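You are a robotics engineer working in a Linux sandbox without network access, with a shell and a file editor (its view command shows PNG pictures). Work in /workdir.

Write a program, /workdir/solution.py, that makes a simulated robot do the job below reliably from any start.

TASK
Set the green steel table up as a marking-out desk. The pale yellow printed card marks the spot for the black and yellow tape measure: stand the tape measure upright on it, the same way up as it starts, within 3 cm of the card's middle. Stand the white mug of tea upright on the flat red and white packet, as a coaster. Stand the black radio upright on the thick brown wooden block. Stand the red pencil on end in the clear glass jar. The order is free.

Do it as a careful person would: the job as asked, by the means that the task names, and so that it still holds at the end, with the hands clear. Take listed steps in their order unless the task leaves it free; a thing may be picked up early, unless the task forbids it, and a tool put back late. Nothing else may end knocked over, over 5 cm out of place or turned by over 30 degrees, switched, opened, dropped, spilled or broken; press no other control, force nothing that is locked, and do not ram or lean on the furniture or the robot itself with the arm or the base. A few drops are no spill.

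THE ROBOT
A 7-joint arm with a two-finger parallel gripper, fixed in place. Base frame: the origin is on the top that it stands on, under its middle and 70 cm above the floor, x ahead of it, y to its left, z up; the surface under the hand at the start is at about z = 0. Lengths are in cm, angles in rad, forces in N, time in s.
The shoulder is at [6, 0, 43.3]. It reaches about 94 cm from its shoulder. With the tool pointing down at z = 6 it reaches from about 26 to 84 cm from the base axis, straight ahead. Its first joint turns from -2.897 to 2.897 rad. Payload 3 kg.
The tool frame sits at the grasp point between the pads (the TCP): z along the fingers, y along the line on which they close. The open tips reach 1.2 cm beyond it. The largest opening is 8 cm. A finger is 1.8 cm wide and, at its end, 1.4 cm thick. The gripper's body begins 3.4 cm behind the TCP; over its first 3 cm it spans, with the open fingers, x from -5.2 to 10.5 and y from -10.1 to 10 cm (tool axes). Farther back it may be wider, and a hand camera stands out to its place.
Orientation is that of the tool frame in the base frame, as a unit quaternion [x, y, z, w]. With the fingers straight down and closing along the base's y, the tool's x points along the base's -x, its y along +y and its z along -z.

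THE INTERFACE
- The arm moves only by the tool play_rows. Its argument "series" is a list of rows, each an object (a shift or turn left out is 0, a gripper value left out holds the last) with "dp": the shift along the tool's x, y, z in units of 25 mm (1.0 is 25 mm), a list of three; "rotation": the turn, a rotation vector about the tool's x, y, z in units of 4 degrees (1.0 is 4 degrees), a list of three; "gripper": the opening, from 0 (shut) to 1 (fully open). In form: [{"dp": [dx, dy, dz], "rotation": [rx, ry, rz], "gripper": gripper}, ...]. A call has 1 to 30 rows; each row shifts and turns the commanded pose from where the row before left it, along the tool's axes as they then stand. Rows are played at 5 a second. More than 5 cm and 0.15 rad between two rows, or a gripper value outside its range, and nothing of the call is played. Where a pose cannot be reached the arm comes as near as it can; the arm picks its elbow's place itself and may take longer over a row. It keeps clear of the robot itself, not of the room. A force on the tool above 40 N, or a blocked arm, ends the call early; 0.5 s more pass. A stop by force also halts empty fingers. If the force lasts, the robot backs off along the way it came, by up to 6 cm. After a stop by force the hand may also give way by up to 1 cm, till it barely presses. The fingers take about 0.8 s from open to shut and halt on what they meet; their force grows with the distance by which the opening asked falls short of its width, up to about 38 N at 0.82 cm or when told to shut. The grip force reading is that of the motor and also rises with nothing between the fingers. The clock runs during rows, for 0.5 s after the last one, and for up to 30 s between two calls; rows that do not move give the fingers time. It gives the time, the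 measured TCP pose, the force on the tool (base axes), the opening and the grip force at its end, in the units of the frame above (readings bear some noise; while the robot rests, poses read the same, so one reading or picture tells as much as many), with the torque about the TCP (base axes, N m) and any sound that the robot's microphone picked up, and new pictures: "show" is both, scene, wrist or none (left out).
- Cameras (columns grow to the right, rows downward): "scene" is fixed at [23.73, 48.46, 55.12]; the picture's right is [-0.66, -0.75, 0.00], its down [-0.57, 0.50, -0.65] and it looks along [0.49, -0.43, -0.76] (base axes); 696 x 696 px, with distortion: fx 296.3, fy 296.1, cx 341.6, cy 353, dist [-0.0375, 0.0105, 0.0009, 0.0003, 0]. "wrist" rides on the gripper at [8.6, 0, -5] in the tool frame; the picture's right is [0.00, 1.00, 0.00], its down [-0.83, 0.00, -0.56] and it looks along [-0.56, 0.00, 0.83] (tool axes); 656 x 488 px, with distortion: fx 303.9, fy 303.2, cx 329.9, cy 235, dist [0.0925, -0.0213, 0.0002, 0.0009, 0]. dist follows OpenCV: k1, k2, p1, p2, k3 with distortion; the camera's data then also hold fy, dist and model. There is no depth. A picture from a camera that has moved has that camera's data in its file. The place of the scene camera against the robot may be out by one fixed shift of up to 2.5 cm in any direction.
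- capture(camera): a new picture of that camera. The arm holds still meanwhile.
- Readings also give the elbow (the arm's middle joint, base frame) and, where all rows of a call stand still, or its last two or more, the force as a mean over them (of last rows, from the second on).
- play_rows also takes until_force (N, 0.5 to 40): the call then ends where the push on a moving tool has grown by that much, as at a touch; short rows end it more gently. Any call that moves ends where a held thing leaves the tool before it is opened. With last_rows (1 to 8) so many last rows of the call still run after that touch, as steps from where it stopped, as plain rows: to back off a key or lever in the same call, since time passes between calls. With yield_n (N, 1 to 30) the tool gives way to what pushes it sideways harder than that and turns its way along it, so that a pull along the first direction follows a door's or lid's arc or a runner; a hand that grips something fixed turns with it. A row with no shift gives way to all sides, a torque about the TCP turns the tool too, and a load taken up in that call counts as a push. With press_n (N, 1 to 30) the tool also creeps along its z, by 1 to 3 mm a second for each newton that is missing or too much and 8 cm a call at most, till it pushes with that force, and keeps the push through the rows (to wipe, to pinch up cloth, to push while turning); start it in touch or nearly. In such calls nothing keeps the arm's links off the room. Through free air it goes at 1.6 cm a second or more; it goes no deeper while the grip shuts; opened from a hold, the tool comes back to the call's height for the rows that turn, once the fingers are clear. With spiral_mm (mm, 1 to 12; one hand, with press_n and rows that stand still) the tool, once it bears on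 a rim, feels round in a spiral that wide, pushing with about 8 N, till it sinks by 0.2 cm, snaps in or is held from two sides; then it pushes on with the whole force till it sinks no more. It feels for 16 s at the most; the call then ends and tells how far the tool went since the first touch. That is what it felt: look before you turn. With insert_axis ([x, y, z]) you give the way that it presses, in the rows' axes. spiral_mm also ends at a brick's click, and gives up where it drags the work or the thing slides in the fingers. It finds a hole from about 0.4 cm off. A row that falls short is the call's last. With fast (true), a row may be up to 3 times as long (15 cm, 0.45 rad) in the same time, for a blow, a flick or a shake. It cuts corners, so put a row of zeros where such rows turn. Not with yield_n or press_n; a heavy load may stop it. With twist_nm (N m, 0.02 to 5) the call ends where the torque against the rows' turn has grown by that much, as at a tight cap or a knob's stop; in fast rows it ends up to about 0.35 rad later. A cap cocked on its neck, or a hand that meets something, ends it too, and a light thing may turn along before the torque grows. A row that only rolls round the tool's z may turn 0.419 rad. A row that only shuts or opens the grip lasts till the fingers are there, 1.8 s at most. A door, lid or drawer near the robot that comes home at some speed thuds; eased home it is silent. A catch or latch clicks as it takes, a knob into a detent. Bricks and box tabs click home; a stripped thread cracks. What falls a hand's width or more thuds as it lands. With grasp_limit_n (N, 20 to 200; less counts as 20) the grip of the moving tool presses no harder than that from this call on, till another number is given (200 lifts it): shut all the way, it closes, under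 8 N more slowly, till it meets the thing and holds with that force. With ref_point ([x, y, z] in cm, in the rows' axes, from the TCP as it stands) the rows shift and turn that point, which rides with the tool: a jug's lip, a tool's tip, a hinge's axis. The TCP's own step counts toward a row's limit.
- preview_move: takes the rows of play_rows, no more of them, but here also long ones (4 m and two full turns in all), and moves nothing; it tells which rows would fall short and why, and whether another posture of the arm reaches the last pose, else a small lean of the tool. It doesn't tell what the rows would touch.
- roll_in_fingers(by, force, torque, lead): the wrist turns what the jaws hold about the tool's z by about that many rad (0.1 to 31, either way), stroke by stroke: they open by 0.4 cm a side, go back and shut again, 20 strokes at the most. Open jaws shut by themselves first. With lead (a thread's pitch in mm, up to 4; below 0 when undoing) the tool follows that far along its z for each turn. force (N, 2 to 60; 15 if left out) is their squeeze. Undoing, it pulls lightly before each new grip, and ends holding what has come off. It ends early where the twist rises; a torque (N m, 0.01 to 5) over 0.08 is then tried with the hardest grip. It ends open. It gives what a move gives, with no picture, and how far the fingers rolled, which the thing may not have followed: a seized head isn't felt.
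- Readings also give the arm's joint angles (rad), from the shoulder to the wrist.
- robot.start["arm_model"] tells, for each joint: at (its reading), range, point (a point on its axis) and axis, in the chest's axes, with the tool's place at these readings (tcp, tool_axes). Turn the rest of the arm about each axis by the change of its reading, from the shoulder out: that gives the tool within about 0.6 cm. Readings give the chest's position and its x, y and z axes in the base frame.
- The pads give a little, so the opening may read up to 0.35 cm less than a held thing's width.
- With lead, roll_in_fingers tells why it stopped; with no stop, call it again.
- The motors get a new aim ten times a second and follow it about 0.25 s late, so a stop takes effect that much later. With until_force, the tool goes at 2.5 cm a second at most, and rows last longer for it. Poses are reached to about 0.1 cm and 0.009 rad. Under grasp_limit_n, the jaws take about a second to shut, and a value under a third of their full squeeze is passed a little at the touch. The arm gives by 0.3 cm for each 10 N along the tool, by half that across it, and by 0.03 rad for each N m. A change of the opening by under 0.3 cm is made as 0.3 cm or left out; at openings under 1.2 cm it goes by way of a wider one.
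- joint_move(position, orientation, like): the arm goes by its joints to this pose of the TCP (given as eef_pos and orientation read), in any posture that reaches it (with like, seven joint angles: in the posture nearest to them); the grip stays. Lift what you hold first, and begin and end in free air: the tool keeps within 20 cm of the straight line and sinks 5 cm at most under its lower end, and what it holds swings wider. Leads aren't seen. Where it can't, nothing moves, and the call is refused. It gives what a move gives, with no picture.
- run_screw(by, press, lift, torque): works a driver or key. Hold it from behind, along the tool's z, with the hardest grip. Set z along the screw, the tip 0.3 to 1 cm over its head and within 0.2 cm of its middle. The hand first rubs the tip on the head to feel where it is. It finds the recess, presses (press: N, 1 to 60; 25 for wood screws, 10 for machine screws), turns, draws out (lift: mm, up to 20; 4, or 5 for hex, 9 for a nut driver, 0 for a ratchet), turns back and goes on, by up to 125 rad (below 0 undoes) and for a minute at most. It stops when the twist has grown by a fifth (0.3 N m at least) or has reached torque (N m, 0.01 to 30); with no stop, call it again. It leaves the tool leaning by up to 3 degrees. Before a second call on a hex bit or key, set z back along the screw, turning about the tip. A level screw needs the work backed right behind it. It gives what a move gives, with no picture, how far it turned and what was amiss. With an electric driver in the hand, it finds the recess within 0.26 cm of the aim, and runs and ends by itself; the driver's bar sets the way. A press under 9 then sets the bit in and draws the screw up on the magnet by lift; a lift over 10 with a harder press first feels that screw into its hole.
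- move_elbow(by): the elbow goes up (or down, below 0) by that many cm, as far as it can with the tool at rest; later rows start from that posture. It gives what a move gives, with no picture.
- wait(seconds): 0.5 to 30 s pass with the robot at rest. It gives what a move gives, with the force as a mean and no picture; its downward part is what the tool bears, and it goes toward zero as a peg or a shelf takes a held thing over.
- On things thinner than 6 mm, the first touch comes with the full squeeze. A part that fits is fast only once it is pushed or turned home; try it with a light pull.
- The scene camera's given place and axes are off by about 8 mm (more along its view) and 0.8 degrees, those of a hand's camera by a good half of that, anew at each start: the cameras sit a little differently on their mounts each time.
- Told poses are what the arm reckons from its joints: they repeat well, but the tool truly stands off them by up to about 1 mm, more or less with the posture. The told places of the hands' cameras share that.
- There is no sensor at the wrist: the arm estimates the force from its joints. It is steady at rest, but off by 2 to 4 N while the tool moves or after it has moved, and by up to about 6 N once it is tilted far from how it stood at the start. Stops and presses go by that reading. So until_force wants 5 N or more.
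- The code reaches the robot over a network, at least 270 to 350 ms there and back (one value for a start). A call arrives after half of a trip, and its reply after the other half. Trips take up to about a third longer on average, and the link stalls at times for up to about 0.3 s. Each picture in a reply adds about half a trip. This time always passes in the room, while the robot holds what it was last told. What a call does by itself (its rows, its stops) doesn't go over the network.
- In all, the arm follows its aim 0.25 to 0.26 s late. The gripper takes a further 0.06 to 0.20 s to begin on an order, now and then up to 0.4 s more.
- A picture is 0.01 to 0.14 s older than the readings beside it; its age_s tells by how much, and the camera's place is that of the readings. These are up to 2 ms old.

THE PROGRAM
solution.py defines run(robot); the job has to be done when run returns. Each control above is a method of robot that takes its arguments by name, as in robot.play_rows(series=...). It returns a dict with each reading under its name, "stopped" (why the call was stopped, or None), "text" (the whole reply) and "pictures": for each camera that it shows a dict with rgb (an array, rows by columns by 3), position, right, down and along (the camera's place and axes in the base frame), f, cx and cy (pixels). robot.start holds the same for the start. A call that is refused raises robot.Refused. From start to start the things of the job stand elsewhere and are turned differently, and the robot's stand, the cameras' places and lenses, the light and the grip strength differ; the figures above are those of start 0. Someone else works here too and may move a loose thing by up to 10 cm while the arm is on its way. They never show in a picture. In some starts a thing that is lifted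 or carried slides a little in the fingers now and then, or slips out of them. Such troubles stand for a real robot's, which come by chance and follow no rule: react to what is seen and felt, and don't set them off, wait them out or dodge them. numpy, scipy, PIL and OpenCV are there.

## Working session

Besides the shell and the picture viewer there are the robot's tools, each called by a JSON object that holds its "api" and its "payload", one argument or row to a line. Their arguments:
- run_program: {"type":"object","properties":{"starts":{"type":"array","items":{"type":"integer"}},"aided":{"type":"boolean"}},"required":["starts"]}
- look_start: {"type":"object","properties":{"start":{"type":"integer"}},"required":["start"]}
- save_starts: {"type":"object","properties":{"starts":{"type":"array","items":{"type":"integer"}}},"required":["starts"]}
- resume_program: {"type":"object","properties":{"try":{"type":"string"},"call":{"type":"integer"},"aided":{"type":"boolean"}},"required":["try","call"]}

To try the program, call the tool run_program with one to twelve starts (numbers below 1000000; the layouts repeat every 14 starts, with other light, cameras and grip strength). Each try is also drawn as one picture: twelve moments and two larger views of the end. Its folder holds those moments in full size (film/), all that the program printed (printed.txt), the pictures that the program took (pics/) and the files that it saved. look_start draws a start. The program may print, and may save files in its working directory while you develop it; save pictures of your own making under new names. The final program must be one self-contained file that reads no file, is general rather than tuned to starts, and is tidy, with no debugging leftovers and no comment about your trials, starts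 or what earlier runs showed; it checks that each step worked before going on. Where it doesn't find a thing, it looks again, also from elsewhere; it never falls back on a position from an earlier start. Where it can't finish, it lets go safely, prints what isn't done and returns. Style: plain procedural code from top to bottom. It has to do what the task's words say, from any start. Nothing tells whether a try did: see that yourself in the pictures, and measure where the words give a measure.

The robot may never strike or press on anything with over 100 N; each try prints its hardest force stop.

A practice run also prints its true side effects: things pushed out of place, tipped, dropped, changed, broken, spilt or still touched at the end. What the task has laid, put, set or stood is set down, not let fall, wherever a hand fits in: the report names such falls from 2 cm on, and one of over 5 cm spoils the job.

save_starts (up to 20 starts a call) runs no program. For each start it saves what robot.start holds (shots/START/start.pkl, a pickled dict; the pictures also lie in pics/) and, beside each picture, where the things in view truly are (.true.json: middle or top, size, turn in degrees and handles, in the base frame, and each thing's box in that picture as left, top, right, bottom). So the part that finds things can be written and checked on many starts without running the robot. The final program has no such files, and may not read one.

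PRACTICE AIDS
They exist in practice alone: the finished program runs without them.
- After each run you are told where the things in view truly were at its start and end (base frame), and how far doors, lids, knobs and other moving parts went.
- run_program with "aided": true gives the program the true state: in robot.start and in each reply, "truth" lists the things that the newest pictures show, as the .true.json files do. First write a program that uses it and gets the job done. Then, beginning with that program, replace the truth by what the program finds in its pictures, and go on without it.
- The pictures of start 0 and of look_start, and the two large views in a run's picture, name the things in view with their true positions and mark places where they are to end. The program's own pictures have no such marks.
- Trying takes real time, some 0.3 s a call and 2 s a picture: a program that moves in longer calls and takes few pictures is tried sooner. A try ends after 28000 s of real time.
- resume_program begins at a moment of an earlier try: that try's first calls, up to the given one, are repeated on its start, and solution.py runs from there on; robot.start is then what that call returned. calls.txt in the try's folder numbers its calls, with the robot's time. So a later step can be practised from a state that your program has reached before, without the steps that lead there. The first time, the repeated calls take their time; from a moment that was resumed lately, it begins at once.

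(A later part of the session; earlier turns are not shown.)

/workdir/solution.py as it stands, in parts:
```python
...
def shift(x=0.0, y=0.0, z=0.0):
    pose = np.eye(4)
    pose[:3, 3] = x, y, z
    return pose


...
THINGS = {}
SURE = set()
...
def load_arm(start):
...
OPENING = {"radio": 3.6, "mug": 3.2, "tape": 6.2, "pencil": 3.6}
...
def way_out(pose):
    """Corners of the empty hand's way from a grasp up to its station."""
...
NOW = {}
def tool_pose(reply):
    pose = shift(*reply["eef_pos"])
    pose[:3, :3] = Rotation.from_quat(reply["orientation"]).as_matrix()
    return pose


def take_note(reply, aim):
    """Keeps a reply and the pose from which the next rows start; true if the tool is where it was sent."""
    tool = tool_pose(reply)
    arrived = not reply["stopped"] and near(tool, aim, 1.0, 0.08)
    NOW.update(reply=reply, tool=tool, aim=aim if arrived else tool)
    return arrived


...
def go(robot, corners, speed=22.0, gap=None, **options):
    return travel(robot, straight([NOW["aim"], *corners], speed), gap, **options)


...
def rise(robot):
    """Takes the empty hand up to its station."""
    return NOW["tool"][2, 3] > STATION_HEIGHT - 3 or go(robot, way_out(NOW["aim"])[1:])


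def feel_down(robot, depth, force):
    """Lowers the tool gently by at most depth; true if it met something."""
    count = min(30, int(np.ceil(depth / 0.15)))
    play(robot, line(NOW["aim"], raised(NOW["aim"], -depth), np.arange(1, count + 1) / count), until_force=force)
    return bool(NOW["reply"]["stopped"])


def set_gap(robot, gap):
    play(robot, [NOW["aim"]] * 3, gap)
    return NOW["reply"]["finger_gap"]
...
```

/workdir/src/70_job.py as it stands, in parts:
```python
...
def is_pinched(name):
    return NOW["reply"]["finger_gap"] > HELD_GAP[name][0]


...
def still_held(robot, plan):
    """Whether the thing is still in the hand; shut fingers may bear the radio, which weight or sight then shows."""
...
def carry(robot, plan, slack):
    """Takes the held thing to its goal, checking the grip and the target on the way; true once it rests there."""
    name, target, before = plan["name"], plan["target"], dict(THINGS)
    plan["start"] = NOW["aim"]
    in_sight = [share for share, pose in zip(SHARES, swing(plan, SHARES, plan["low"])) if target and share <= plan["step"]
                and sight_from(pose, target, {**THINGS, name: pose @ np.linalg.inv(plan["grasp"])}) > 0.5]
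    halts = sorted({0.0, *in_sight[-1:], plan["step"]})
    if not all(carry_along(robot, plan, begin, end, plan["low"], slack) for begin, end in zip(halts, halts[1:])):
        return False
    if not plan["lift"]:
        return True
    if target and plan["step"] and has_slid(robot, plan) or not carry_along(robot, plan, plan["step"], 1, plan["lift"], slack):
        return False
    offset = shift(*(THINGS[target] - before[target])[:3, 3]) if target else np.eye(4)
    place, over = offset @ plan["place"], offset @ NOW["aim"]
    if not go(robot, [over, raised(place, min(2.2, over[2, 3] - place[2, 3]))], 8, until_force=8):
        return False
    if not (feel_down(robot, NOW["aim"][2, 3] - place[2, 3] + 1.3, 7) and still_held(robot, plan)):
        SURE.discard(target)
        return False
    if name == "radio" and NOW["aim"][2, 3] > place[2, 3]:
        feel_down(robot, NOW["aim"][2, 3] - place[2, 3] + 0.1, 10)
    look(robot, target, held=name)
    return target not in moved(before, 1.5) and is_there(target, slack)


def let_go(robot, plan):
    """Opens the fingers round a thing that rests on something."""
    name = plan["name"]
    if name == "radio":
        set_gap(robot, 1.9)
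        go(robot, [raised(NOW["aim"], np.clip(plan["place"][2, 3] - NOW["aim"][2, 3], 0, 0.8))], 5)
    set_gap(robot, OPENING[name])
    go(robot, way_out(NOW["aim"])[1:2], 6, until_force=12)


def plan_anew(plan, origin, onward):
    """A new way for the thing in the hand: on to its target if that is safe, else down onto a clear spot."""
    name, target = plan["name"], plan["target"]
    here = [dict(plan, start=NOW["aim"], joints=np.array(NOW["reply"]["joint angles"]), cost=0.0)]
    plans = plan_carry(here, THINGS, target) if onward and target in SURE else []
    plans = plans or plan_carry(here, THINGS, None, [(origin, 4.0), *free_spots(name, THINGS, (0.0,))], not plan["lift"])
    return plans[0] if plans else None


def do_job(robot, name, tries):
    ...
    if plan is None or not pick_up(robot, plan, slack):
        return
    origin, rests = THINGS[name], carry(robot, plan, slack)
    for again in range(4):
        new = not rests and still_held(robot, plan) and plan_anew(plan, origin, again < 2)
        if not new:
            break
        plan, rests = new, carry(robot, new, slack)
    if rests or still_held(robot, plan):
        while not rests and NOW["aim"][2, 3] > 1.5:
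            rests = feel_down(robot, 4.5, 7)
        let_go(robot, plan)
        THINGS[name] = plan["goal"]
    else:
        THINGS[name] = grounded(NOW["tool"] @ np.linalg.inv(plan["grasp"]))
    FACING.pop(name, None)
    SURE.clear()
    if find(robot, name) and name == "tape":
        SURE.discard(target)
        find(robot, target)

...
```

```bash
cd /workdir && python - <<'E'
def sub(p,*pairs):
    s=open(p).read()
    for a,b in pairs:
        assert s.count(a)==1,(p,a)
        s=s.replace(a,b)
    open(p,'w').write(s)
s=open('src/70_job.py').read()
old=s[s.index('def let_go'):s.index('def plan_anew')]
sub('src/70_job.py',(old,'''def let_go(robot, name):
    """Opens the fingers round a thing that rests on something and draws back, anew and a little aside if they catch."""
    if name == "radio":
        # Pads that still bear some of its weight would drag its bar along.
        feel_down(robot, 1.2, 11)
    rest = NOW["aim"]
    set_gap(robot, OPENING[name])
    for aside in (1.0, -1.0, 1.8, -1.8, 0.0):
        if go(robot, way_out(NOW["aim"])[1:2], 6, until_force=7):
            return
        feel_down(robot, NOW["aim"][2, 3] - rest[2, 3] + 0.4, 15)
        go(robot, [shift(*aside * rest[:2, 1], NOW["aim"][2, 3] - rest[2, 3]) @ rest], 3, until_force=15)


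'''),
('''    if not (feel_down(robot, NOW["aim"][2, 3] - place[2, 3] + 1.3, 7) and still_held(robot, plan)):
        SURE.discard(target)
        return False
    if name == "radio" and NOW["aim"][2, 3] > place[2, 3]:
        feel_down(robot, NOW["aim"][2, 3] - place[2, 3] + 0.1, 10)
''','''    if not (feel_down(robot, NOW["aim"][2, 3] - place[2, 3] + 1.3, 7) and (name == "radio" or is_pinched(name))):
        SURE.discard(target)
        return False
    THINGS[name] = NOW["tool"] @ np.linalg.inv(plan["grasp"])
'''),
('''    if rests or still_held(robot, plan):
        while not rests and NOW["aim"][2, 3] > 1.5:
            rests = feel_down(robot, 4.5, 7)
        let_go(robot, plan)
''','''    if rests or name == "radio" or not plan["lift"] or still_held(robot, plan):
        while not rests and NOW["aim"][2, 3] > plan["grasp"][2, 3]:
            rests = feel_down(robot, 4.5, 7)
        let_go(robot, name)
'''))
E
cat > src/x_rel.py <<'E'
def run(robot):
    load_arm(robot.start)
    take_note(robot.start, tool_pose(robot.start))
    if NOW['reply']['finger_gap']>3:
        f=feel_down; globals()['feel_down']=lambda r,d,n: None if n==11 else f(r,d,n)
    else: feel_down(robot,3.3,7)
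    let_go(robot,'radio'); rise(robot)
E
cat src/[0-8]*.py src/x_rel.py src/dev_log.py > solution.py
```

```text
(no output)
```

{"api": "resume_program", "payload": {
  "try": "runs/014_start133",
  "call": 27
}}

```text
start 133: the program ran to its end; ended at 104 s after 5 calls; force stops 0; side effects: none; picture: runs/016_start133/film.png
truly, at the start (base frame, cm): tape measure middle [15.0, -26.5, 3.3], turned -45.0 degrees; job card middle [61.1, -15.1, 0.0], turned 168.0 degrees; mug middle [33.6, -37.8, 4.8], turned 117.0 degrees; disc packet middle [45.1, -24.2, 1.3], turned 77.0 degrees; radio middle [60.0, 32.4, 9.6], turned 129.0 degrees; timber offcut middle [88.2, 7.7, 3.0], turned -45.0 degrees; carpenter pencil middle [53.6, 15.7, 0.4], turned -101.0 degrees; brush jar top [62.6, 9.4, 0.4], turned -108.0 degrees; brush jar middle [62.6, 9.4, 4.5], turned -108.0 degrees
truly, at the end (base frame, cm): tape measure middle [15.0, -26.5, 3.3], turned -45.0 degrees; job card middle [61.1, -15.1, 0.0], turned 168.0 degrees; mug middle [33.6, -37.8, 4.8], turned 117.0 degrees; disc packet middle [45.1, -24.2, 1.3], turned 77.0 degrees; radio middle [88.7, 6.3, 15.6], turned 132.0 degrees; timber offcut middle [88.2, 7.7, 3.0], turned -45.0 degrees; carpenter pencil middle [53.6, 15.7, 0.4], turned -101.0 degrees; brush jar top [62.6, 9.4, 0.4], turned -108.0 degrees; brush jar middle [62.6, 9.4, 4.5], turned -108.0 degrees
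```

{"api": "resume_program", "payload": {
  "try": "runs/014_start133",
  "call": 33
}}

```text
start 133: the program ran to its end; ended at 115 s after 6 calls; force stops 0; side effects: none; picture: runs/017_start133/film.png
truly, at the start (base frame, cm): tape measure middle [15.0, -26.5, 3.3], turned -45.0 degrees; job card middle [61.1, -15.1, 0.0], turned 168.0 degrees; mug middle [33.6, -37.8, 4.8], turned 117.0 degrees; disc packet middle [45.1, -24.2, 1.3], turned 77.0 degrees; radio middle [60.0, 32.4, 9.6], turned 129.0 degrees; timber offcut middle [88.2, 7.7, 3.0], turned -45.0 degrees; carpenter pencil middle [53.6, 15.7, 0.4], turned -101.0 degrees; brush jar top [62.6, 9.4, 0.4], turned -108.0 degrees; brush jar middle [62.6, 9.4, 4.5], turned -108.0 degrees
truly, at the end (base frame, cm): tape measure middle [15.0, -26.5, 3.3], turned -45.0 degrees; job card middle [61.1, -15.1, 0.0], turned 168.0 degrees; mug middle [33.6, -37.8, 4.8], turned 117.0 degrees; disc packet middle [45.1, -24.2, 1.3], turned 77.0 degrees; radio middle [88.0, 5.8, 15.6], turned 128.0 degrees; timber offcut middle [88.2, 7.7, 3.0], turned -45.0 degrees; carpenter pencil middle [53.6, 15.7, 0.4], turned -101.0 degrees; brush jar top [62.6, 9.4, 0.4], turned -108.0 degrees; brush jar middle [62.6, 9.4, 4.5], turned -108.0 degrees
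```

{"api": "resume_program", "payload": {
  "try": "runs/014_start135",
  "call": 99
}}

```text
start 135: the program ran to its end; ended at 300 s after 5 calls; force stops 0; side effects: none; picture: runs/018_start135/film.png
truly, at the start (base frame, cm): tape measure middle [47.5, -58.7, 3.3], turned 0.0 degrees; job card middle [48.0, -51.8, 0.0], turned 0.0 degrees; mug middle [62.2, -63.9, 4.8], turned -144.0 degrees; disc packet middle [73.2, -48.3, 1.3], turned -47.0 degrees; radio middle [40.6, 1.4, 9.6], turned -79.0 degrees; timber offcut middle [69.5, -15.7, 3.0], turned -74.0 degrees; carpenter pencil middle [46.5, -42.2, 0.4], turned 173.0 degrees; brush jar top [51.6, -25.2, 0.4], turned 55.0 degrees; radio volume knob middle [36.6, -4.7, 5.6], turned to 0.0 degrees (shut 0.0, open 270.0); radio tuning knob middle [37.5, -9.3, 5.6], turned to 0.0 degrees (shut 0.0, open 270.0)
truly, at the end (base frame, cm): tape measure middle [48.0, -51.8, 3.4], turned 0.0 degrees; job card middle [48.0, -51.8, 0.0], turned 0.0 degrees; mug middle [71.8, -49.2, 7.2], turned -137.0 degrees; disc packet middle [73.2, -48.3, 1.2], turned -47.0 degrees; radio middle [70.3, -15.5, 15.6], turned -75.0 degrees; timber offcut middle [69.5, -15.7, 3.0], turned -74.0 degrees; carpenter pencil middle [51.7, -24.9, 5.9], turned 31.0 degrees; brush jar top [51.6, -25.2, 0.4], turned 55.0 degrees; radio volume knob middle [66.7, -21.9, 11.6], turned to 0.0 degrees (shut 0.0, open 270.0); radio tuning knob middle [67.9, -26.4, 11.6], turned to 0.0 degrees (shut 0.0, open 270.0); brush jar middle [51.6, -25.2, 4.5], turned 55.0 degrees
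truly, parts that move: radio volume knob turns from 0 (shut) to 270 (open) degrees: 0 at the start, 0 to 0 on the way, 0 at the end; radio tuning knob turns from 0 (shut) to 270 (open) degrees: 0 at the start, 0 to 0 on the way, 0 at the end
```

```bash
cd /workdir && for d in runs/01[678]_*; do echo $d; sed 's/ q \[[^]]*\]//; s/: the force.*//' $d/dev.txt; done
```

```text
runs/016_start133
   #1 play_ 22  t93 [88.33, 7.67, 23.5] F [1.6, -2.5, -4.1] gap 0.0 stopped in row 14
   #2 play_ 8  t96 [88.43, 7.82, 22.9] F [-3.3, -1.7, 5.1] gap 0.0
   #3 play_ 3  t98 [88.41, 7.8, 23.0] F [1.4, -0.7, 2.7] gap 3.55
   #4 play_ 7  t101 [88.14, 7.76, 26.75] F [-3.5, -0.6, -1.3] gap 3.6
   #5 play_ 13  t104 [71.74, 6.23, 40.22] F [1.7, -1.1, 0.1] gap 3.6
runs/017_start133
   #1 play_ 3  t104 [88.36, 7.69, 23.18] F [-0.5, -1.2, 2.2] gap 3.62
   #2 play_ 7  t105 [88.3, 7.71, 23.28] F [-1.6, -0.7, -1.0] gap 3.66 stopped in row 2
   #3 play_ 4  t107 [88.35, 7.74, 23.03] F [0.6, -1.4, 3.9] gap 3.64
   #4 play_ 4  t109 [87.67, 7.23, 23.04] F [1.2, 4.2, 4.3] gap 3.58
   #5 play_ 7  t111 [87.45, 7.01, 27.05] F [-1.5, -0.3, -2.0] gap 3.62
   #6 play_ 13  t115 [71.75, 5.7, 40.06] F [-0.8, -0.1, -0.4] gap 3.62
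runs/018_start135
   #1 play_ 22  t291 [69.68, -15.75, 22.77] F [0.3, 0.9, 0.3] gap 0.0 stopped in row 20
   #2 play_ 8  t293 [69.7, -15.74, 22.76] F [-0.1, 1.7, 0.5] gap 0.0 stopped in row 6
   #3 play_ 3  t295 [69.57, -15.8, 22.77] F [-0.4, -0.9, 0.0] gap 3.59
   #4 play_ 7  t297 [69.65, -15.72, 26.95] F [-0.1, -0.1, -0.3] gap 3.59
   #5 play_ 9  t300 [69.58, -15.8, 40.01] F [-1.4, -0.2, -1.5] gap 3.59
```

```bash
cd /workdir && ./mk.sh && wc -l solution.py && ls src runs | head -100 && cat src/00_head.py src/10_geometry.py
```

```text
1529 ../solution.py
1529 solution.py
runs:
002_start0
003_start0
004_start1
004_start10
004_start11
004_start12
004_start13
004_start2
004_start3
004_start5
004_start6
004_start7
004_start8
004_start9
005_start8
006_start1
006_start2
007_start0
007_start2
007_start3
007_start4
007_start5
007_start7
007_start8
008_start12
008_start3
008_start5
008_start8
009_start10
010_start12
011_start104
011_start105
011_start107
011_start108
011_start109
011_start111
012_start112
012_start113
012_start114
012_start115
012_start116
012_start117
012_start119
012_start121
013_start118
013_start120
013_start122
013_start123
013_start124
013_start125
013_start126
013_start130
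014_start127
014_start128
014_start129
014_start131
014_start133
014_start135
014_start136
014_start138
014_start140
014_start144
015_start133
016_start133
017_start133
018_start135

src:
00_head.py
10_geometry.py
20_camera.py
25_shapes.py
27_track.py
30_arm.py
40_plan.py
50_move.py
60_look.py
70_job.py
aided_main.py
dev_log.py
x_main.py
x_rel.py
x_slide.py
"""Sets a table up as a marking-out desk: radio on block, mug on packet, tape measure on card, pencil in jar."""

from itertools import combinations, product

import cv2
import numpy as np
from scipy.optimize import least_squares
from scipy.spatial.transform import Rotation
# ---------------------------------------------------------------------------
# Poses are 4 x 4 matrices; lengths are in cm and angles in rad.
# ---------------------------------------------------------------------------

def shift(x=0.0, y=0.0, z=0.0):
    pose = np.eye(4)
    pose[:3, 3] = x, y, z
    return pose


def turn(x=0.0, y=0.0, z=0.0):
    pose = np.eye(4)
    pose[:3, :3] = Rotation.from_rotvec([x, y, z]).as_matrix()
    return pose


def apply(pose, points):
    return np.asarray(points, float) @ np.swapaxes(pose[..., :3, :3], -1, -2) + pose[..., None, :3, 3]


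def wrap(angle):
    return (angle + np.pi) % (2 * np.pi) - np.pi


def rotation_between(a, b):
    """The rotation vector from pose a to pose b, in a's axes."""
    return Rotation.from_matrix(np.swapaxes(a[..., :3, :3], -1, -2) @ b[..., :3, :3]).as_rotvec()


def near(a, b, distance, angle):
    return np.linalg.norm(a[:3, 3] - b[:3, 3]) < distance and np.linalg.norm(rotation_between(a, b)) < angle


def heading(pose, axis=0):
    return np.arctan2(pose[..., 1, axis], pose[..., 0, axis])


def grounded(pose):
    """The pose of a thing set level on the table under where it is."""
    return shift(*pose[:2, 3]) @ turn(z=heading(pose, 1) - np.pi / 2)


def lattice(xs, ys, zs):
    return np.stack(np.meshgrid(xs, ys, zs, indexing="ij"), -1).reshape(-1, 3).astype(float)


def ring(radius, z, count=24):
    angle = np.arange(count) * 2 * np.pi / count
    return np.stack([radius * np.cos(angle), radius * np.sin(angle), np.full(count, float(z))], 1)


DOWN = turn(y=np.pi)
```

```bash
cd /workdir && cat src/20_camera.py src/25_shapes.py
```

```text
# ---------------------------------------------------------------------------
# Pictures, and how the cameras truly sit on their mounts
# ---------------------------------------------------------------------------

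# The shift and turn of the hand camera, those of the scene camera, and the reading errors of two wrist joints.
MOUNT = np.zeros(14)
TABLE = {"wrist": np.array([4.8, 0.07, 0.3, 1.0]), "scene": np.array([4.8, 0.07, 0.3, 1.0])}

# The map of the table: its first corner, its number of cells and their size.
CORNER, CELLS, CELL = np.array([-20.0, -105.0]), (540, 840), 0.25


def mount_effect(camera, pose, reply):
    """The matrix that makes of MOUNT the shift and the turn of this camera, in its own axes."""
    if camera == "scene":
        return np.eye(6, 14, 6)
    _, points, axes = forward(np.array([reply["joint angles"]], float))
    twists = np.array([np.cross(axes[0, 4:6], pose[:3, 3] - points[0, 4]), axes[0, 4:6]]) @ pose[:3, :3]
    return np.hstack([np.eye(6, 12), np.hstack(twists).T])


def camera_pose(view, mount=MOUNT):
    error = view["effect"] @ mount
    return view["pose"] @ shift(*error[:3]) @ turn(*error[3:])


def projection(view):
    return view["lens"] @ np.linalg.inv(camera_pose(view))[:3]


def project(matrix, points):
    """Pixels and depths of points."""
    seen = points @ matrix[:, :3].T + matrix[:, 3]
    return seen[..., :2] / np.maximum(seen[..., 2:], 1.0), seen[..., 2]


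def paint(image, matrix, points, value, margin=0):
    """Fills the outline of the convex body round the points."""
    pixels, depth = project(matrix, points)
    if (depth > 1).sum() > 2:
        outline = cv2.convexHull(np.round(pixels[depth > 1] * 8).astype(np.int32))
        cv2.fillConvexPoly(image, outline, value, shift=3)
        if margin:
            cv2.polylines(image, [outline], True, value, 2 * margin, shift=3)


def robot_bodies(reply, camera):
    """Convex bodies that cover the parts of the robot that the camera may see."""
    tool, gap = tool_pose(reply), reply["finger_gap"]
    finger = [lattice((-0.95, 0.95), (gap / 2, gap / 2 + 1.5), (1.2, -1.5)),
              np.vstack([lattice((-1, 1), (gap / 2, gap / 2 + 1.9), (-1.0,)),
                         lattice((-1.2, 1.2), (gap / 2, gap / 2 + 3.6), (-3.6,))])]
    bodies = [apply(tool, part * (1, side, 1)) for part in finger for side in (1, -1)]
    if camera == "scene":
        joints = np.array([reply["joint angles"]], float)
        middles, radii = arm_balls(joints)
        middles, radii = [*middles[0], ARM["shoulder"], (6, 0, 10)], [*radii, 11, 10]
        ball = np.vstack([ring(np.cos(angle), np.sin(angle), 10) for angle in np.linspace(-1.3, 1.3, 5)])
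        balls = [middle + 1.2 * size * ball for middle, size in zip(middles, radii)]
        bodies += [np.vstack(pair) for pair in zip(balls, balls[1:])] + [apply(tool, PALM * (1.15, 1.15, 1))]
    return bodies


def read_view(camera, reply):
    """A picture without distortion, in log colours (lightness, redness, yellowness) relative to the table's."""
    picture = reply["pictures"][camera]
    lens = np.array([[picture["f"], 0, picture["cx"]], [0, picture.get("fy", picture["f"]), picture["cy"]], [0, 0, 1]])
    pose = shift(*picture["position"])
    pose[:3, :3] = Rotation.from_matrix(np.array([picture["right"], picture["down"], picture["along"]]).T).as_matrix()
    rgb = np.asarray(picture["rgb"], np.float32)
    maps = cv2.initUndistortRectifyMap(lens, np.array(picture.get("dist", np.zeros(5)), float), None, lens,
                                       rgb.shape[1::-1], cv2.CV_32FC1)
    level = np.log(cv2.remap(cv2.GaussianBlur(rgb, (0, 0), 0.6), *maps, cv2.INTER_LINEAR) + 8)
    colour = level @ np.float32([[1 / 3, 1, 0.5], [1 / 3, -1, 0.5], [1 / 3, 0, -1]])
    free = cv2.erode(cv2.remap(np.ones(rgb.shape[:2], np.uint8), *maps, cv2.INTER_NEAREST), np.ones((3, 3)))
    view = dict(camera=camera, lens=lens, pose=pose, effect=mount_effect(camera, pose, reply), tool=tool_pose(reply), free=free)
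    for body in robot_bodies(reply, camera):
        paint(free, projection(view), body, 0, 4)
    view["table"] = np.zeros_like(free)
    paint(view["table"], projection(view), table_points(), 1)
    samples = colour[::4, ::4][(free & view["table"])[::4, ::4] > 0]
    view["colour"] = colour - table_colour(camera, samples, pose[2, 3]).astype(np.float32)
    return view


def table_colour(camera, samples, height):
    """The table's colour in a picture: its hue is a mean over all pictures, its lightness follows the exposure."""
    known = TABLE[camera]
    colour, hue_spread = known[:3], 0.05 if known[3] > 1 else 0.09
    for _ in range(8):
        weight = np.exp(-0.5 * (((samples - colour) / (0.2, hue_spread, hue_spread)) ** 2).sum(1))
        colour = (weight @ samples + 10 * known[:3]) / (weight.sum() + 10)
    area = weight.sum() * (height / 80) ** 2
    TABLE[camera] = np.append(np.average([known[:3], colour], 0, (known[3], area)), known[3] + area)
    return np.append(colour[0], TABLE[camera][1:3])


def table_points():
    """Points all over the table top, as far as it is known."""
    outline = TABLE["outline"]
    edge = np.vstack([np.linspace(a, b, 12) for a, b in zip(outline, np.roll(outline, 1, 0))])
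    middle = outline.mean(0)
    return np.pad(np.vstack([middle + share * (edge - middle) for share in (1, 0.7, 0.4)]), ((0, 0), (0, 1)))


def table_cells(margin):
    """The table top on the map at half its resolution, widened by the margin."""
    cells = np.zeros((CELLS[0] // 2, CELLS[1] // 2), np.uint8)
    corners = ((TABLE["outline"] - CORNER)[:, ::-1] / (2 * CELL)).astype(np.int32)
    cv2.fillConvexPoly(cells, corners, 1)
    cv2.polylines(cells, [corners], True, int(margin > 0), int(abs(margin) / CELL))
    return cells


def outline_table(views):
    """Widens the table's outline to the paint that the views show."""
    paint_seen = sum(from_above(view, bare_table(view).astype(np.float32), step=4) * (sharpness(view, 4) > 1)
                     for view in views)
    seen = sum(from_above(view, view["free"].astype(np.float32), step=4) * (sharpness(view, 4) > 1) for view in views)
    painted = cv2.morphologyEx((paint_seen > 0.5 * seen + 0.2).astype(np.uint8), cv2.MORPH_OPEN, np.ones((5, 5)))
    count, parts, stats, _ = cv2.connectedComponentsWithStats(painted)
    if count > 1:
        cells = np.argwhere(parts == 1 + stats[1:, cv2.CC_STAT_AREA].argmax())
        TABLE["outline"] = cv2.convexHull(cell_places(4 * cells).astype(np.float32))[:, 0].astype(float)


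def cell_places(cells):
    return CORNER + CELL * np.asarray(cells, float)


def from_above(view, image, height=0.0, step=1):
    """The image as it falls on the level plane at the given height, in the map's cells (rows x, columns y)."""
    cell = CELL * step
    plane = np.array([[0, cell, CORNER[0]], [cell, 0, CORNER[1]], [0, 0, height], [0, 0, 1]])
    matrix, size = projection(view) @ plane, (CELLS[1] // step, CELLS[0] // step)
    flat = cv2.warpPerspective(image, matrix, size, flags=cv2.INTER_LINEAR | cv2.WARP_INVERSE_MAP)
    flat[matrix[2, 0] * np.arange(size[0]) + matrix[2, 1] * np.arange(size[1])[:, None] + matrix[2, 2] < 2] = 0
    return flat


def sharpness(view, step=1):
    """For each cell of the map, about how many pixels the view spends on a centimetre there."""
    eye = camera_pose(view)[:3, 3]
    x, y = (CORNER[k] + CELL * step * np.arange(CELLS[k] // step, dtype=np.float32) - eye[k] for k in (0, 1))
    return (view["lens"][0, 0] * eye[2] / (x[:, None] ** 2 + y ** 2 + eye[2] ** 2)).astype(np.float32)


def bare_table(view):
    """Where the picture shows the table's paint."""
    alike = ((view["colour"] / np.float32([0.16, 0.07, 0.055])) ** 2).sum(2) < 7
    return cv2.medianBlur((alike & (view["free"] > 0)).astype(np.uint8), 5)


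def blotches(view):
    """The fine pattern of the table's paint from above, and where it is seen."""
    seen = from_above(view, cv2.erode(bare_table(view), np.ones((5, 5))).astype(np.float32)) > 0.99
    seen = (seen & (sharpness(view) > 1.7)).astype(np.float32)
    flat = from_above(view, view["colour"] @ np.float32([0.5, 1, 0])) * seen
    fine, coarse = (cv2.GaussianBlur(flat, (0, 0), size) / (cv2.GaussianBlur(seen, (0, 0), size) + 1e-3)
                    for size in (1, 6))
    return (fine - coarse) * seen, seen


def match_blotches(first, second, search, half=14):
    """Pairs of places at which two views show the same patch of the table."""
    both = cv2.blur(first[1] * second[1], (2 * half + 1, 2 * half + 1), borderType=cv2.BORDER_CONSTANT)
    wide, pairs = half + search, []
    for i, j in np.argwhere(both[wide:-wide:half, wide:-wide:half] > 0.97) * half + wide:
        fit = cv2.matchTemplate(second[0][i - wide:i + wide + 1, j - wide:j + wide + 1],
                                first[0][i - half:i + half + 1, j - half:j + half + 1], cv2.TM_CCOEFF_NORMED)
        a, b = np.unravel_index(fit.argmax(), fit.shape)
        if fit[a, b] > 0.72 and 0 < a < 2 * search and 0 < b < 2 * search:
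            finer = [(low - high) / (2 * (low + high - 2 * top) - 1e-9)
                     for low, top, high in (fit[a - 1:a + 2, b], fit[a, b - 1:b + 2])]
            pairs.append([(i, j), (i + a - search + finer[0], j + b - search + finer[1])])
    return cell_places(np.reshape(pairs, (-1, 2, 2)))


def calibrate(views):
    """Corrects the cameras' mounts so that all views agree on the blotches of the table's paint."""
    for search in (18, 8):
        flats, poses, links = [blotches(view) for view in views], [camera_pose(view) for view in views], []
        for i, j in combinations(range(len(views)), 2):
            if "wrist" in (views[i]["camera"], views[j]["camera"]):
                places = np.pad(match_blotches(flats[i], flats[j], search), ((0, 0), (0, 0), (0, 1)))
                links.append([(k, apply(np.linalg.inv(poses[k]), places[:, side])) for side, k in enumerate((i, j))])

        def mismatch(mount):
            eyes = [camera_pose(view, mount) for view in views]
            errors = [mount * np.repeat([0.1, 5, 0.03, 2, 30], (3, 3, 3, 3, 2))]
            for link in links:
                rays = [(eyes[k][:3, 3], directions @ eyes[k][:3, :3].T) for k, directions in link]
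                first, second = (eye[:2] - ray[:, :2] * eye[2] / ray[:, 2:] for eye, ray in rays)
                errors.append((first - second).ravel())
            return np.concatenate(errors)

        MOUNT[:] = least_squares(mismatch, MOUNT, loss="cauchy", f_scale=search / 60,
                                 x_scale=np.repeat([1, 0.02, 1, 0.02], (3, 3, 3, 5))).x
# ---------------------------------------------------------------------------
# Finding things
# ---------------------------------------------------------------------------

def box(x, y, low, high, bevel=0.0):
    """The corners of a box with these half sizes and heights, its edges rounded by the bevel."""
    cuts = bevel * np.array([*(1 - np.eye(3)), *(0.3 + 0.7 * np.eye(3))]) if bevel else np.zeros((1, 3))
    corners = [lattice((-1, 1), (-1, 1), (-1, 1)) * (np.array([x, y, (high - low) / 2]) - cut) for cut in cuts]
    return np.vstack(corners) + (0, 0, (high + low) / 2)


DOME = [(-3.4, 0), (3.4, 0)] + [(3.4 * np.cos(a), 3.2 + 3.4 * np.sin(a)) for a in np.linspace(0, np.pi, 11)]
MUG_HANDLE = np.array([(4.9, 0, 8.1), (6, 0, 8), (6.9, 0, 7), (7.1, 0, 5.7), (6.8, 0, 4.4), (5.9, 0, 3.1), (4.9, 0, 2.6)])

# The convex body by which each thing is known, in its own frame, and the smaller parts that stand out from it.
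BODY = {
    "radio": box(12.8, 4.2, 0.9, 15.55, 1.6),
    "block": box(14, 7, 0, 6),
    "packet": box(5.5, 5.5, 0, 2.5),
    "mug": np.vstack([ring(3.65, 0), ring(4.05, 9.55)]),
    "tape": np.array([(x, y, z) for x, z in DOME for y in (-1.6, 1.6)]),
    "card": box(6.35, 3.8, 0, 0.1),
    "pencil": box(5.5, 0.65, 0, 0.8, 0.25),
    "jar": ring(3.17, 0.3),
}
PARTS = {"radio": box(9.6, 0.7, 15, 19.1), "mug": box(1.9, 0.8, 2, 8.6) + (5.7, 0, 0),
         "jar": np.vstack([ring(3.5, 0), ring(3.5, 9)])}
PLATE = lattice(np.linspace(-20.5, 16, 6), np.linspace(-15, 22.5, 6), (0, 10.3))


def likeness(view, name):
    """How well each pixel's colour suits the thing, from -1 to 1."""
    if name not in view:
        light, red, yellow = np.moveaxis(view["colour"], 2, 0)
        is_grey = np.minimum((-0.13 - yellow) / 0.05, (0.1 - red) / 0.04)
        is_black = np.minimum((-0.158 - yellow - 0.19 * light) / 0.075, (0.12 - red) / 0.04)
        is_tea = np.minimum((red - 0.06) / 0.04, (-0.5 - light) / 0.2)
        is_yellow = np.minimum((yellow - 0.15) / 0.07, (0.25 - red) / 0.05)
        rules = {
            "radio": np.minimum(is_black, (0.38 - light) / 0.12),
            "block": np.minimum.reduce([(red - 0.105) / 0.04, (0.33 - red) / 0.05, (0.16 - yellow) / 0.05]),
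            "packet": np.maximum(is_grey, (red - 0.24) / 0.1),
            "mug": np.maximum(is_grey, is_tea),
            "tape": np.maximum(np.minimum(is_black, -light / 0.12), is_yellow),
            "card": np.minimum.reduce([(light - 0.22) / 0.2, (yellow + 0.15) / 0.03, (0.09 - red) / 0.04]),
            "pencil": (red - 0.32) / 0.12,
            "jar": np.minimum.reduce([(-0.13 - yellow) / 0.05, (0.5 - np.abs(light)) / 0.1, (0.017 - red) / 0.03]),
        }
        for key, rule in rules.items():
            view[key] = cv2.morphologyEx(np.clip(rule, -1, 1).astype(np.float32), cv2.MORPH_CLOSE, np.ones((3, 3)))
    return view[name]


def pixel_values(image, pixels):
    pixels = np.clip(pixels, -9, 9999).astype(np.float32)
    return cv2.remap(image, pixels.reshape(len(pixels), -1, 2), None, cv2.INTER_LINEAR).reshape(pixels.shape[:-1])


def unhidden(view, name, things, bottom):
    """The pixels in which neither the robot nor another thing may hide a thing that stands at that height."""
    free, matrix = view["free"].copy(), projection(view)
    paint(free, matrix, PLATE, 0, 2)
    for other, pose in things.items():
        if other != name and (name, other) != ("pencil", "jar"):
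            for body in (apply(pose, shapes[other]) for shapes in (BODY, PARTS) if other in shapes):
                if body[:, 2].max() > bottom + 0.3:
                    paint(free, matrix, body, 0, 2)
    return free.astype(np.float32)


def outline(matrix, body, count=64):
    """Points along the outline of a convex body as a camera sees it, and the outward ways in the picture."""
    pixels, depth = project(matrix, body)
    body, pixels = body[depth > 1.5], pixels[depth > 1.5]
    if len(body) < 4:
        return np.zeros((0, 3)), np.zeros((0, 2))
    first = cv2.convexHull(pixels.astype(np.float32), returnPoints=False)[:, 0]
    second = np.roll(first, -1)
    ends = np.append(0, np.cumsum(np.linalg.norm(body[second] - body[first], axis=1)))
    side, share = np.divmod(np.interp((np.arange(count) + 0.5) / count * ends[-1], ends, np.arange(len(ends))), 1)
    first, second = first[side.astype(int)], second[side.astype(int)]
    way = pixels[second] - pixels[first]
    way = way[:, ::-1] * (1, -1) / np.maximum(np.linalg.norm(way, axis=1, keepdims=True), 1e-6)
    return body[first] + share[:, None] * (body[second] - body[first]), way


def find_edges(view, free, name, pose, reach):
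    """Seeks the thing's edge across its outline: the points in sight, their ways, and the edge's offset and strength."""
    matrix = projection(view)
    points, ways = outline(matrix, apply(pose, BODY[name]))
    pixels, depth = project(matrix, points)
    if len(points):
        across = pixels[:, None] + np.arange(-4, 5, 2)[:, None] * ways[:, None]
        rays = camera_pose(view)[:3, 3] - points
        steep = rays[:, 2] / np.linalg.norm(rays, axis=1) > (0.45 if name in ("jar", "card") else 0.15)
        shown = steep & (pixel_values(free, across).min(1) > 0.9)
        points, ways, pixels, depth = points[shown], ways[shown], pixels[shown], depth[shown]
    if not len(points):
        return points, ways, depth, depth, depth
    size = depth / view["lens"][0, 0]
    step = np.clip(reach / size / 8, 1.0 if name == "jar" else 0.6, 4)
    across = pixels[:, None] + (np.arange(-11, 12) * step[:, None])[..., None] * ways[:, None]
    kernel = np.float32([[1, 1, 1, 0, -1, -1, -1]]) / 3
    drop = cv2.filter2D(pixel_values(likeness(view, name), across), -1, kernel)
    drop = (drop * cv2.erode(pixel_values(free, across), np.ones((1, 7))))[:, 3:-3]
    best = np.argmax(drop * (1 - 0.4 * (np.arange(-8, 9) / 8) ** 2), 1)
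    peak = np.maximum(drop - 0.6 * drop[np.arange(len(best)), best][:, None], 0)
    peak = peak * (np.abs(np.arange(17) - best[:, None]) < 3) + 1e-6
    offset = peak @ np.arange(-8, 9) / peak.sum(1) * step * size
    return points, ways, size, offset, drop[np.arange(len(best)), best]


def fit(name, pose, views, things):
    """Slides and turns the thing on its level to fit the views: its pose, how well it agrees, how much is in sight."""
    frees = [unhidden(view, name, things, pose[2, 3]) for view in views]
    for reach in (2.0, 1.2, 0.7, 0.5):
        normal, pull = 4 * np.eye(3), np.zeros(3)
        nudges = np.array([pose @ nudge @ np.linalg.inv(pose) for nudge in (shift(x=0.01), shift(y=0.01), turn(z=0.0015))])
        for view, free in zip(views, frees):
            points, ways, size, offset, strength = find_edges(view, free, name, pose, reach)
            slide = project(projection(view), apply(nudges, points))[0] - project(projection(view), points)[0]
            slope = (slide * ways).sum(2) * size / 0.01
            weight = np.clip(strength - 0.4, 0, 1) / (1 + (2.5 * offset / reach) ** 2) / (0.01 + size ** 2)
            normal += slope * weight @ slope.T
            pull += slope * weight @ offset
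        x, y, spin = np.clip(np.linalg.solve(normal, pull), -reach, reach)
        pose = pose @ shift(x, y) @ turn(z=0.0 if name in ("mug", "jar") else 0.15 * spin)
    return (pose, *agreement(name, pose, views, frees))


def agreement(name, pose, views, frees):
    """How well the views bear a pose out, from 0 to 1, and how many whole outlines they show together."""
    middle, score, total, sight = apply(pose, BODY[name]).mean(0), 0.0, 1e-9, 0.0
    for view, free in zip(views, frees):
        points, _, size, offset, strength = find_edges(view, free, name, pose, 0.6)
        if len(points):
            inner = project(projection(view), middle + np.array([0.4, 0.75])[:, None, None] * (points - middle))[0]
            shown = pixel_values(free, inner)
            filled = (1.7 + np.sum(shown * np.clip(pixel_values(likeness(view, name), inner) + 0.6, 0, 1))) / (2 + shown.sum())
            edged = np.clip((strength - 0.2) / 0.5, 0, 1) * (np.abs(offset) < 0.25 + 1.5 * size)
            weight = 1 / (0.1 + size)
            score, total, sight = score + filled * weight @ edged, total + weight.sum(), sight + len(points) / 64
    faint = name in ("card", "jar") or name == "mug" and pose[2, 3] > 1
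    return score / total * (1.3 if faint else 1.0), sight


def candidates(name, views, things, bottom, within=None, count=4):
    """The places on the table where the colours seen from above best match the thing's footprint."""
    heights = np.linspace(*np.percentile(BODY[name][:, 2], (0, 100)), 11)[[1, 5, 8]] + bottom
    filled, seen = 0.0, 1e-3
    for view in views:
        free = unhidden(view, name, things, bottom)
        shown = np.array([from_above(view, free, z, 2) for z in heights])
        layers = [from_above(view, np.where(free > 0, likeness(view, name), 1), z, 2) for z in heights]
        weight = shown.mean(0) ** 3 * np.minimum(sharpness(view, 2), 6)
        filled, seen = filled + weight * np.where(shown > 0.5, layers, 1).min(0), seen + weight
    filled = (filled / (seen + 0.3)).astype(np.float32)
    middle, scores = 36, []
    yaws = np.arange(1 if name in ("mug", "jar") else 18) * np.pi / 18
    for yaw in yaws:
        corners = apply(turn(z=yaw), BODY[name])[:, 1::-1] / (2 * CELL) + middle
        inside = np.zeros((2 * middle + 1,) * 2, np.float32)
        cv2.fillConvexPoly(inside, cv2.convexHull(np.round(corners * 8).astype(np.int32)), 1, shift=3)
        around = cv2.dilate(inside, np.ones((9, 9))) - cv2.dilate(inside, np.ones((3, 3)))
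        inside = cv2.erode(inside, np.ones((1, 1) if name == "pencil" else (3, 3)))
        scores.append(cv2.filter2D(filled, -1, inside / inside.sum() - 0.7 * around / around.sum()))
    best, poses = np.max(scores, 0) * table_cells(3), []
    if within:
        places = cell_places(2 * np.moveaxis(np.indices(best.shape), 0, 2))
        best *= np.linalg.norm(places - things[name][:2, 3], axis=2) < within
    while len(poses) < count and best.max() > 0.3:
        i, j = np.unravel_index(best.argmax(), best.shape)
        poses.append(shift(*cell_places((2 * i, 2 * j)), bottom) @ turn(z=yaws[np.argmax([s[i, j] for s in scores])]))
        cv2.circle(best, (int(j), int(i)), 8, 0, -1)
    return poses
```

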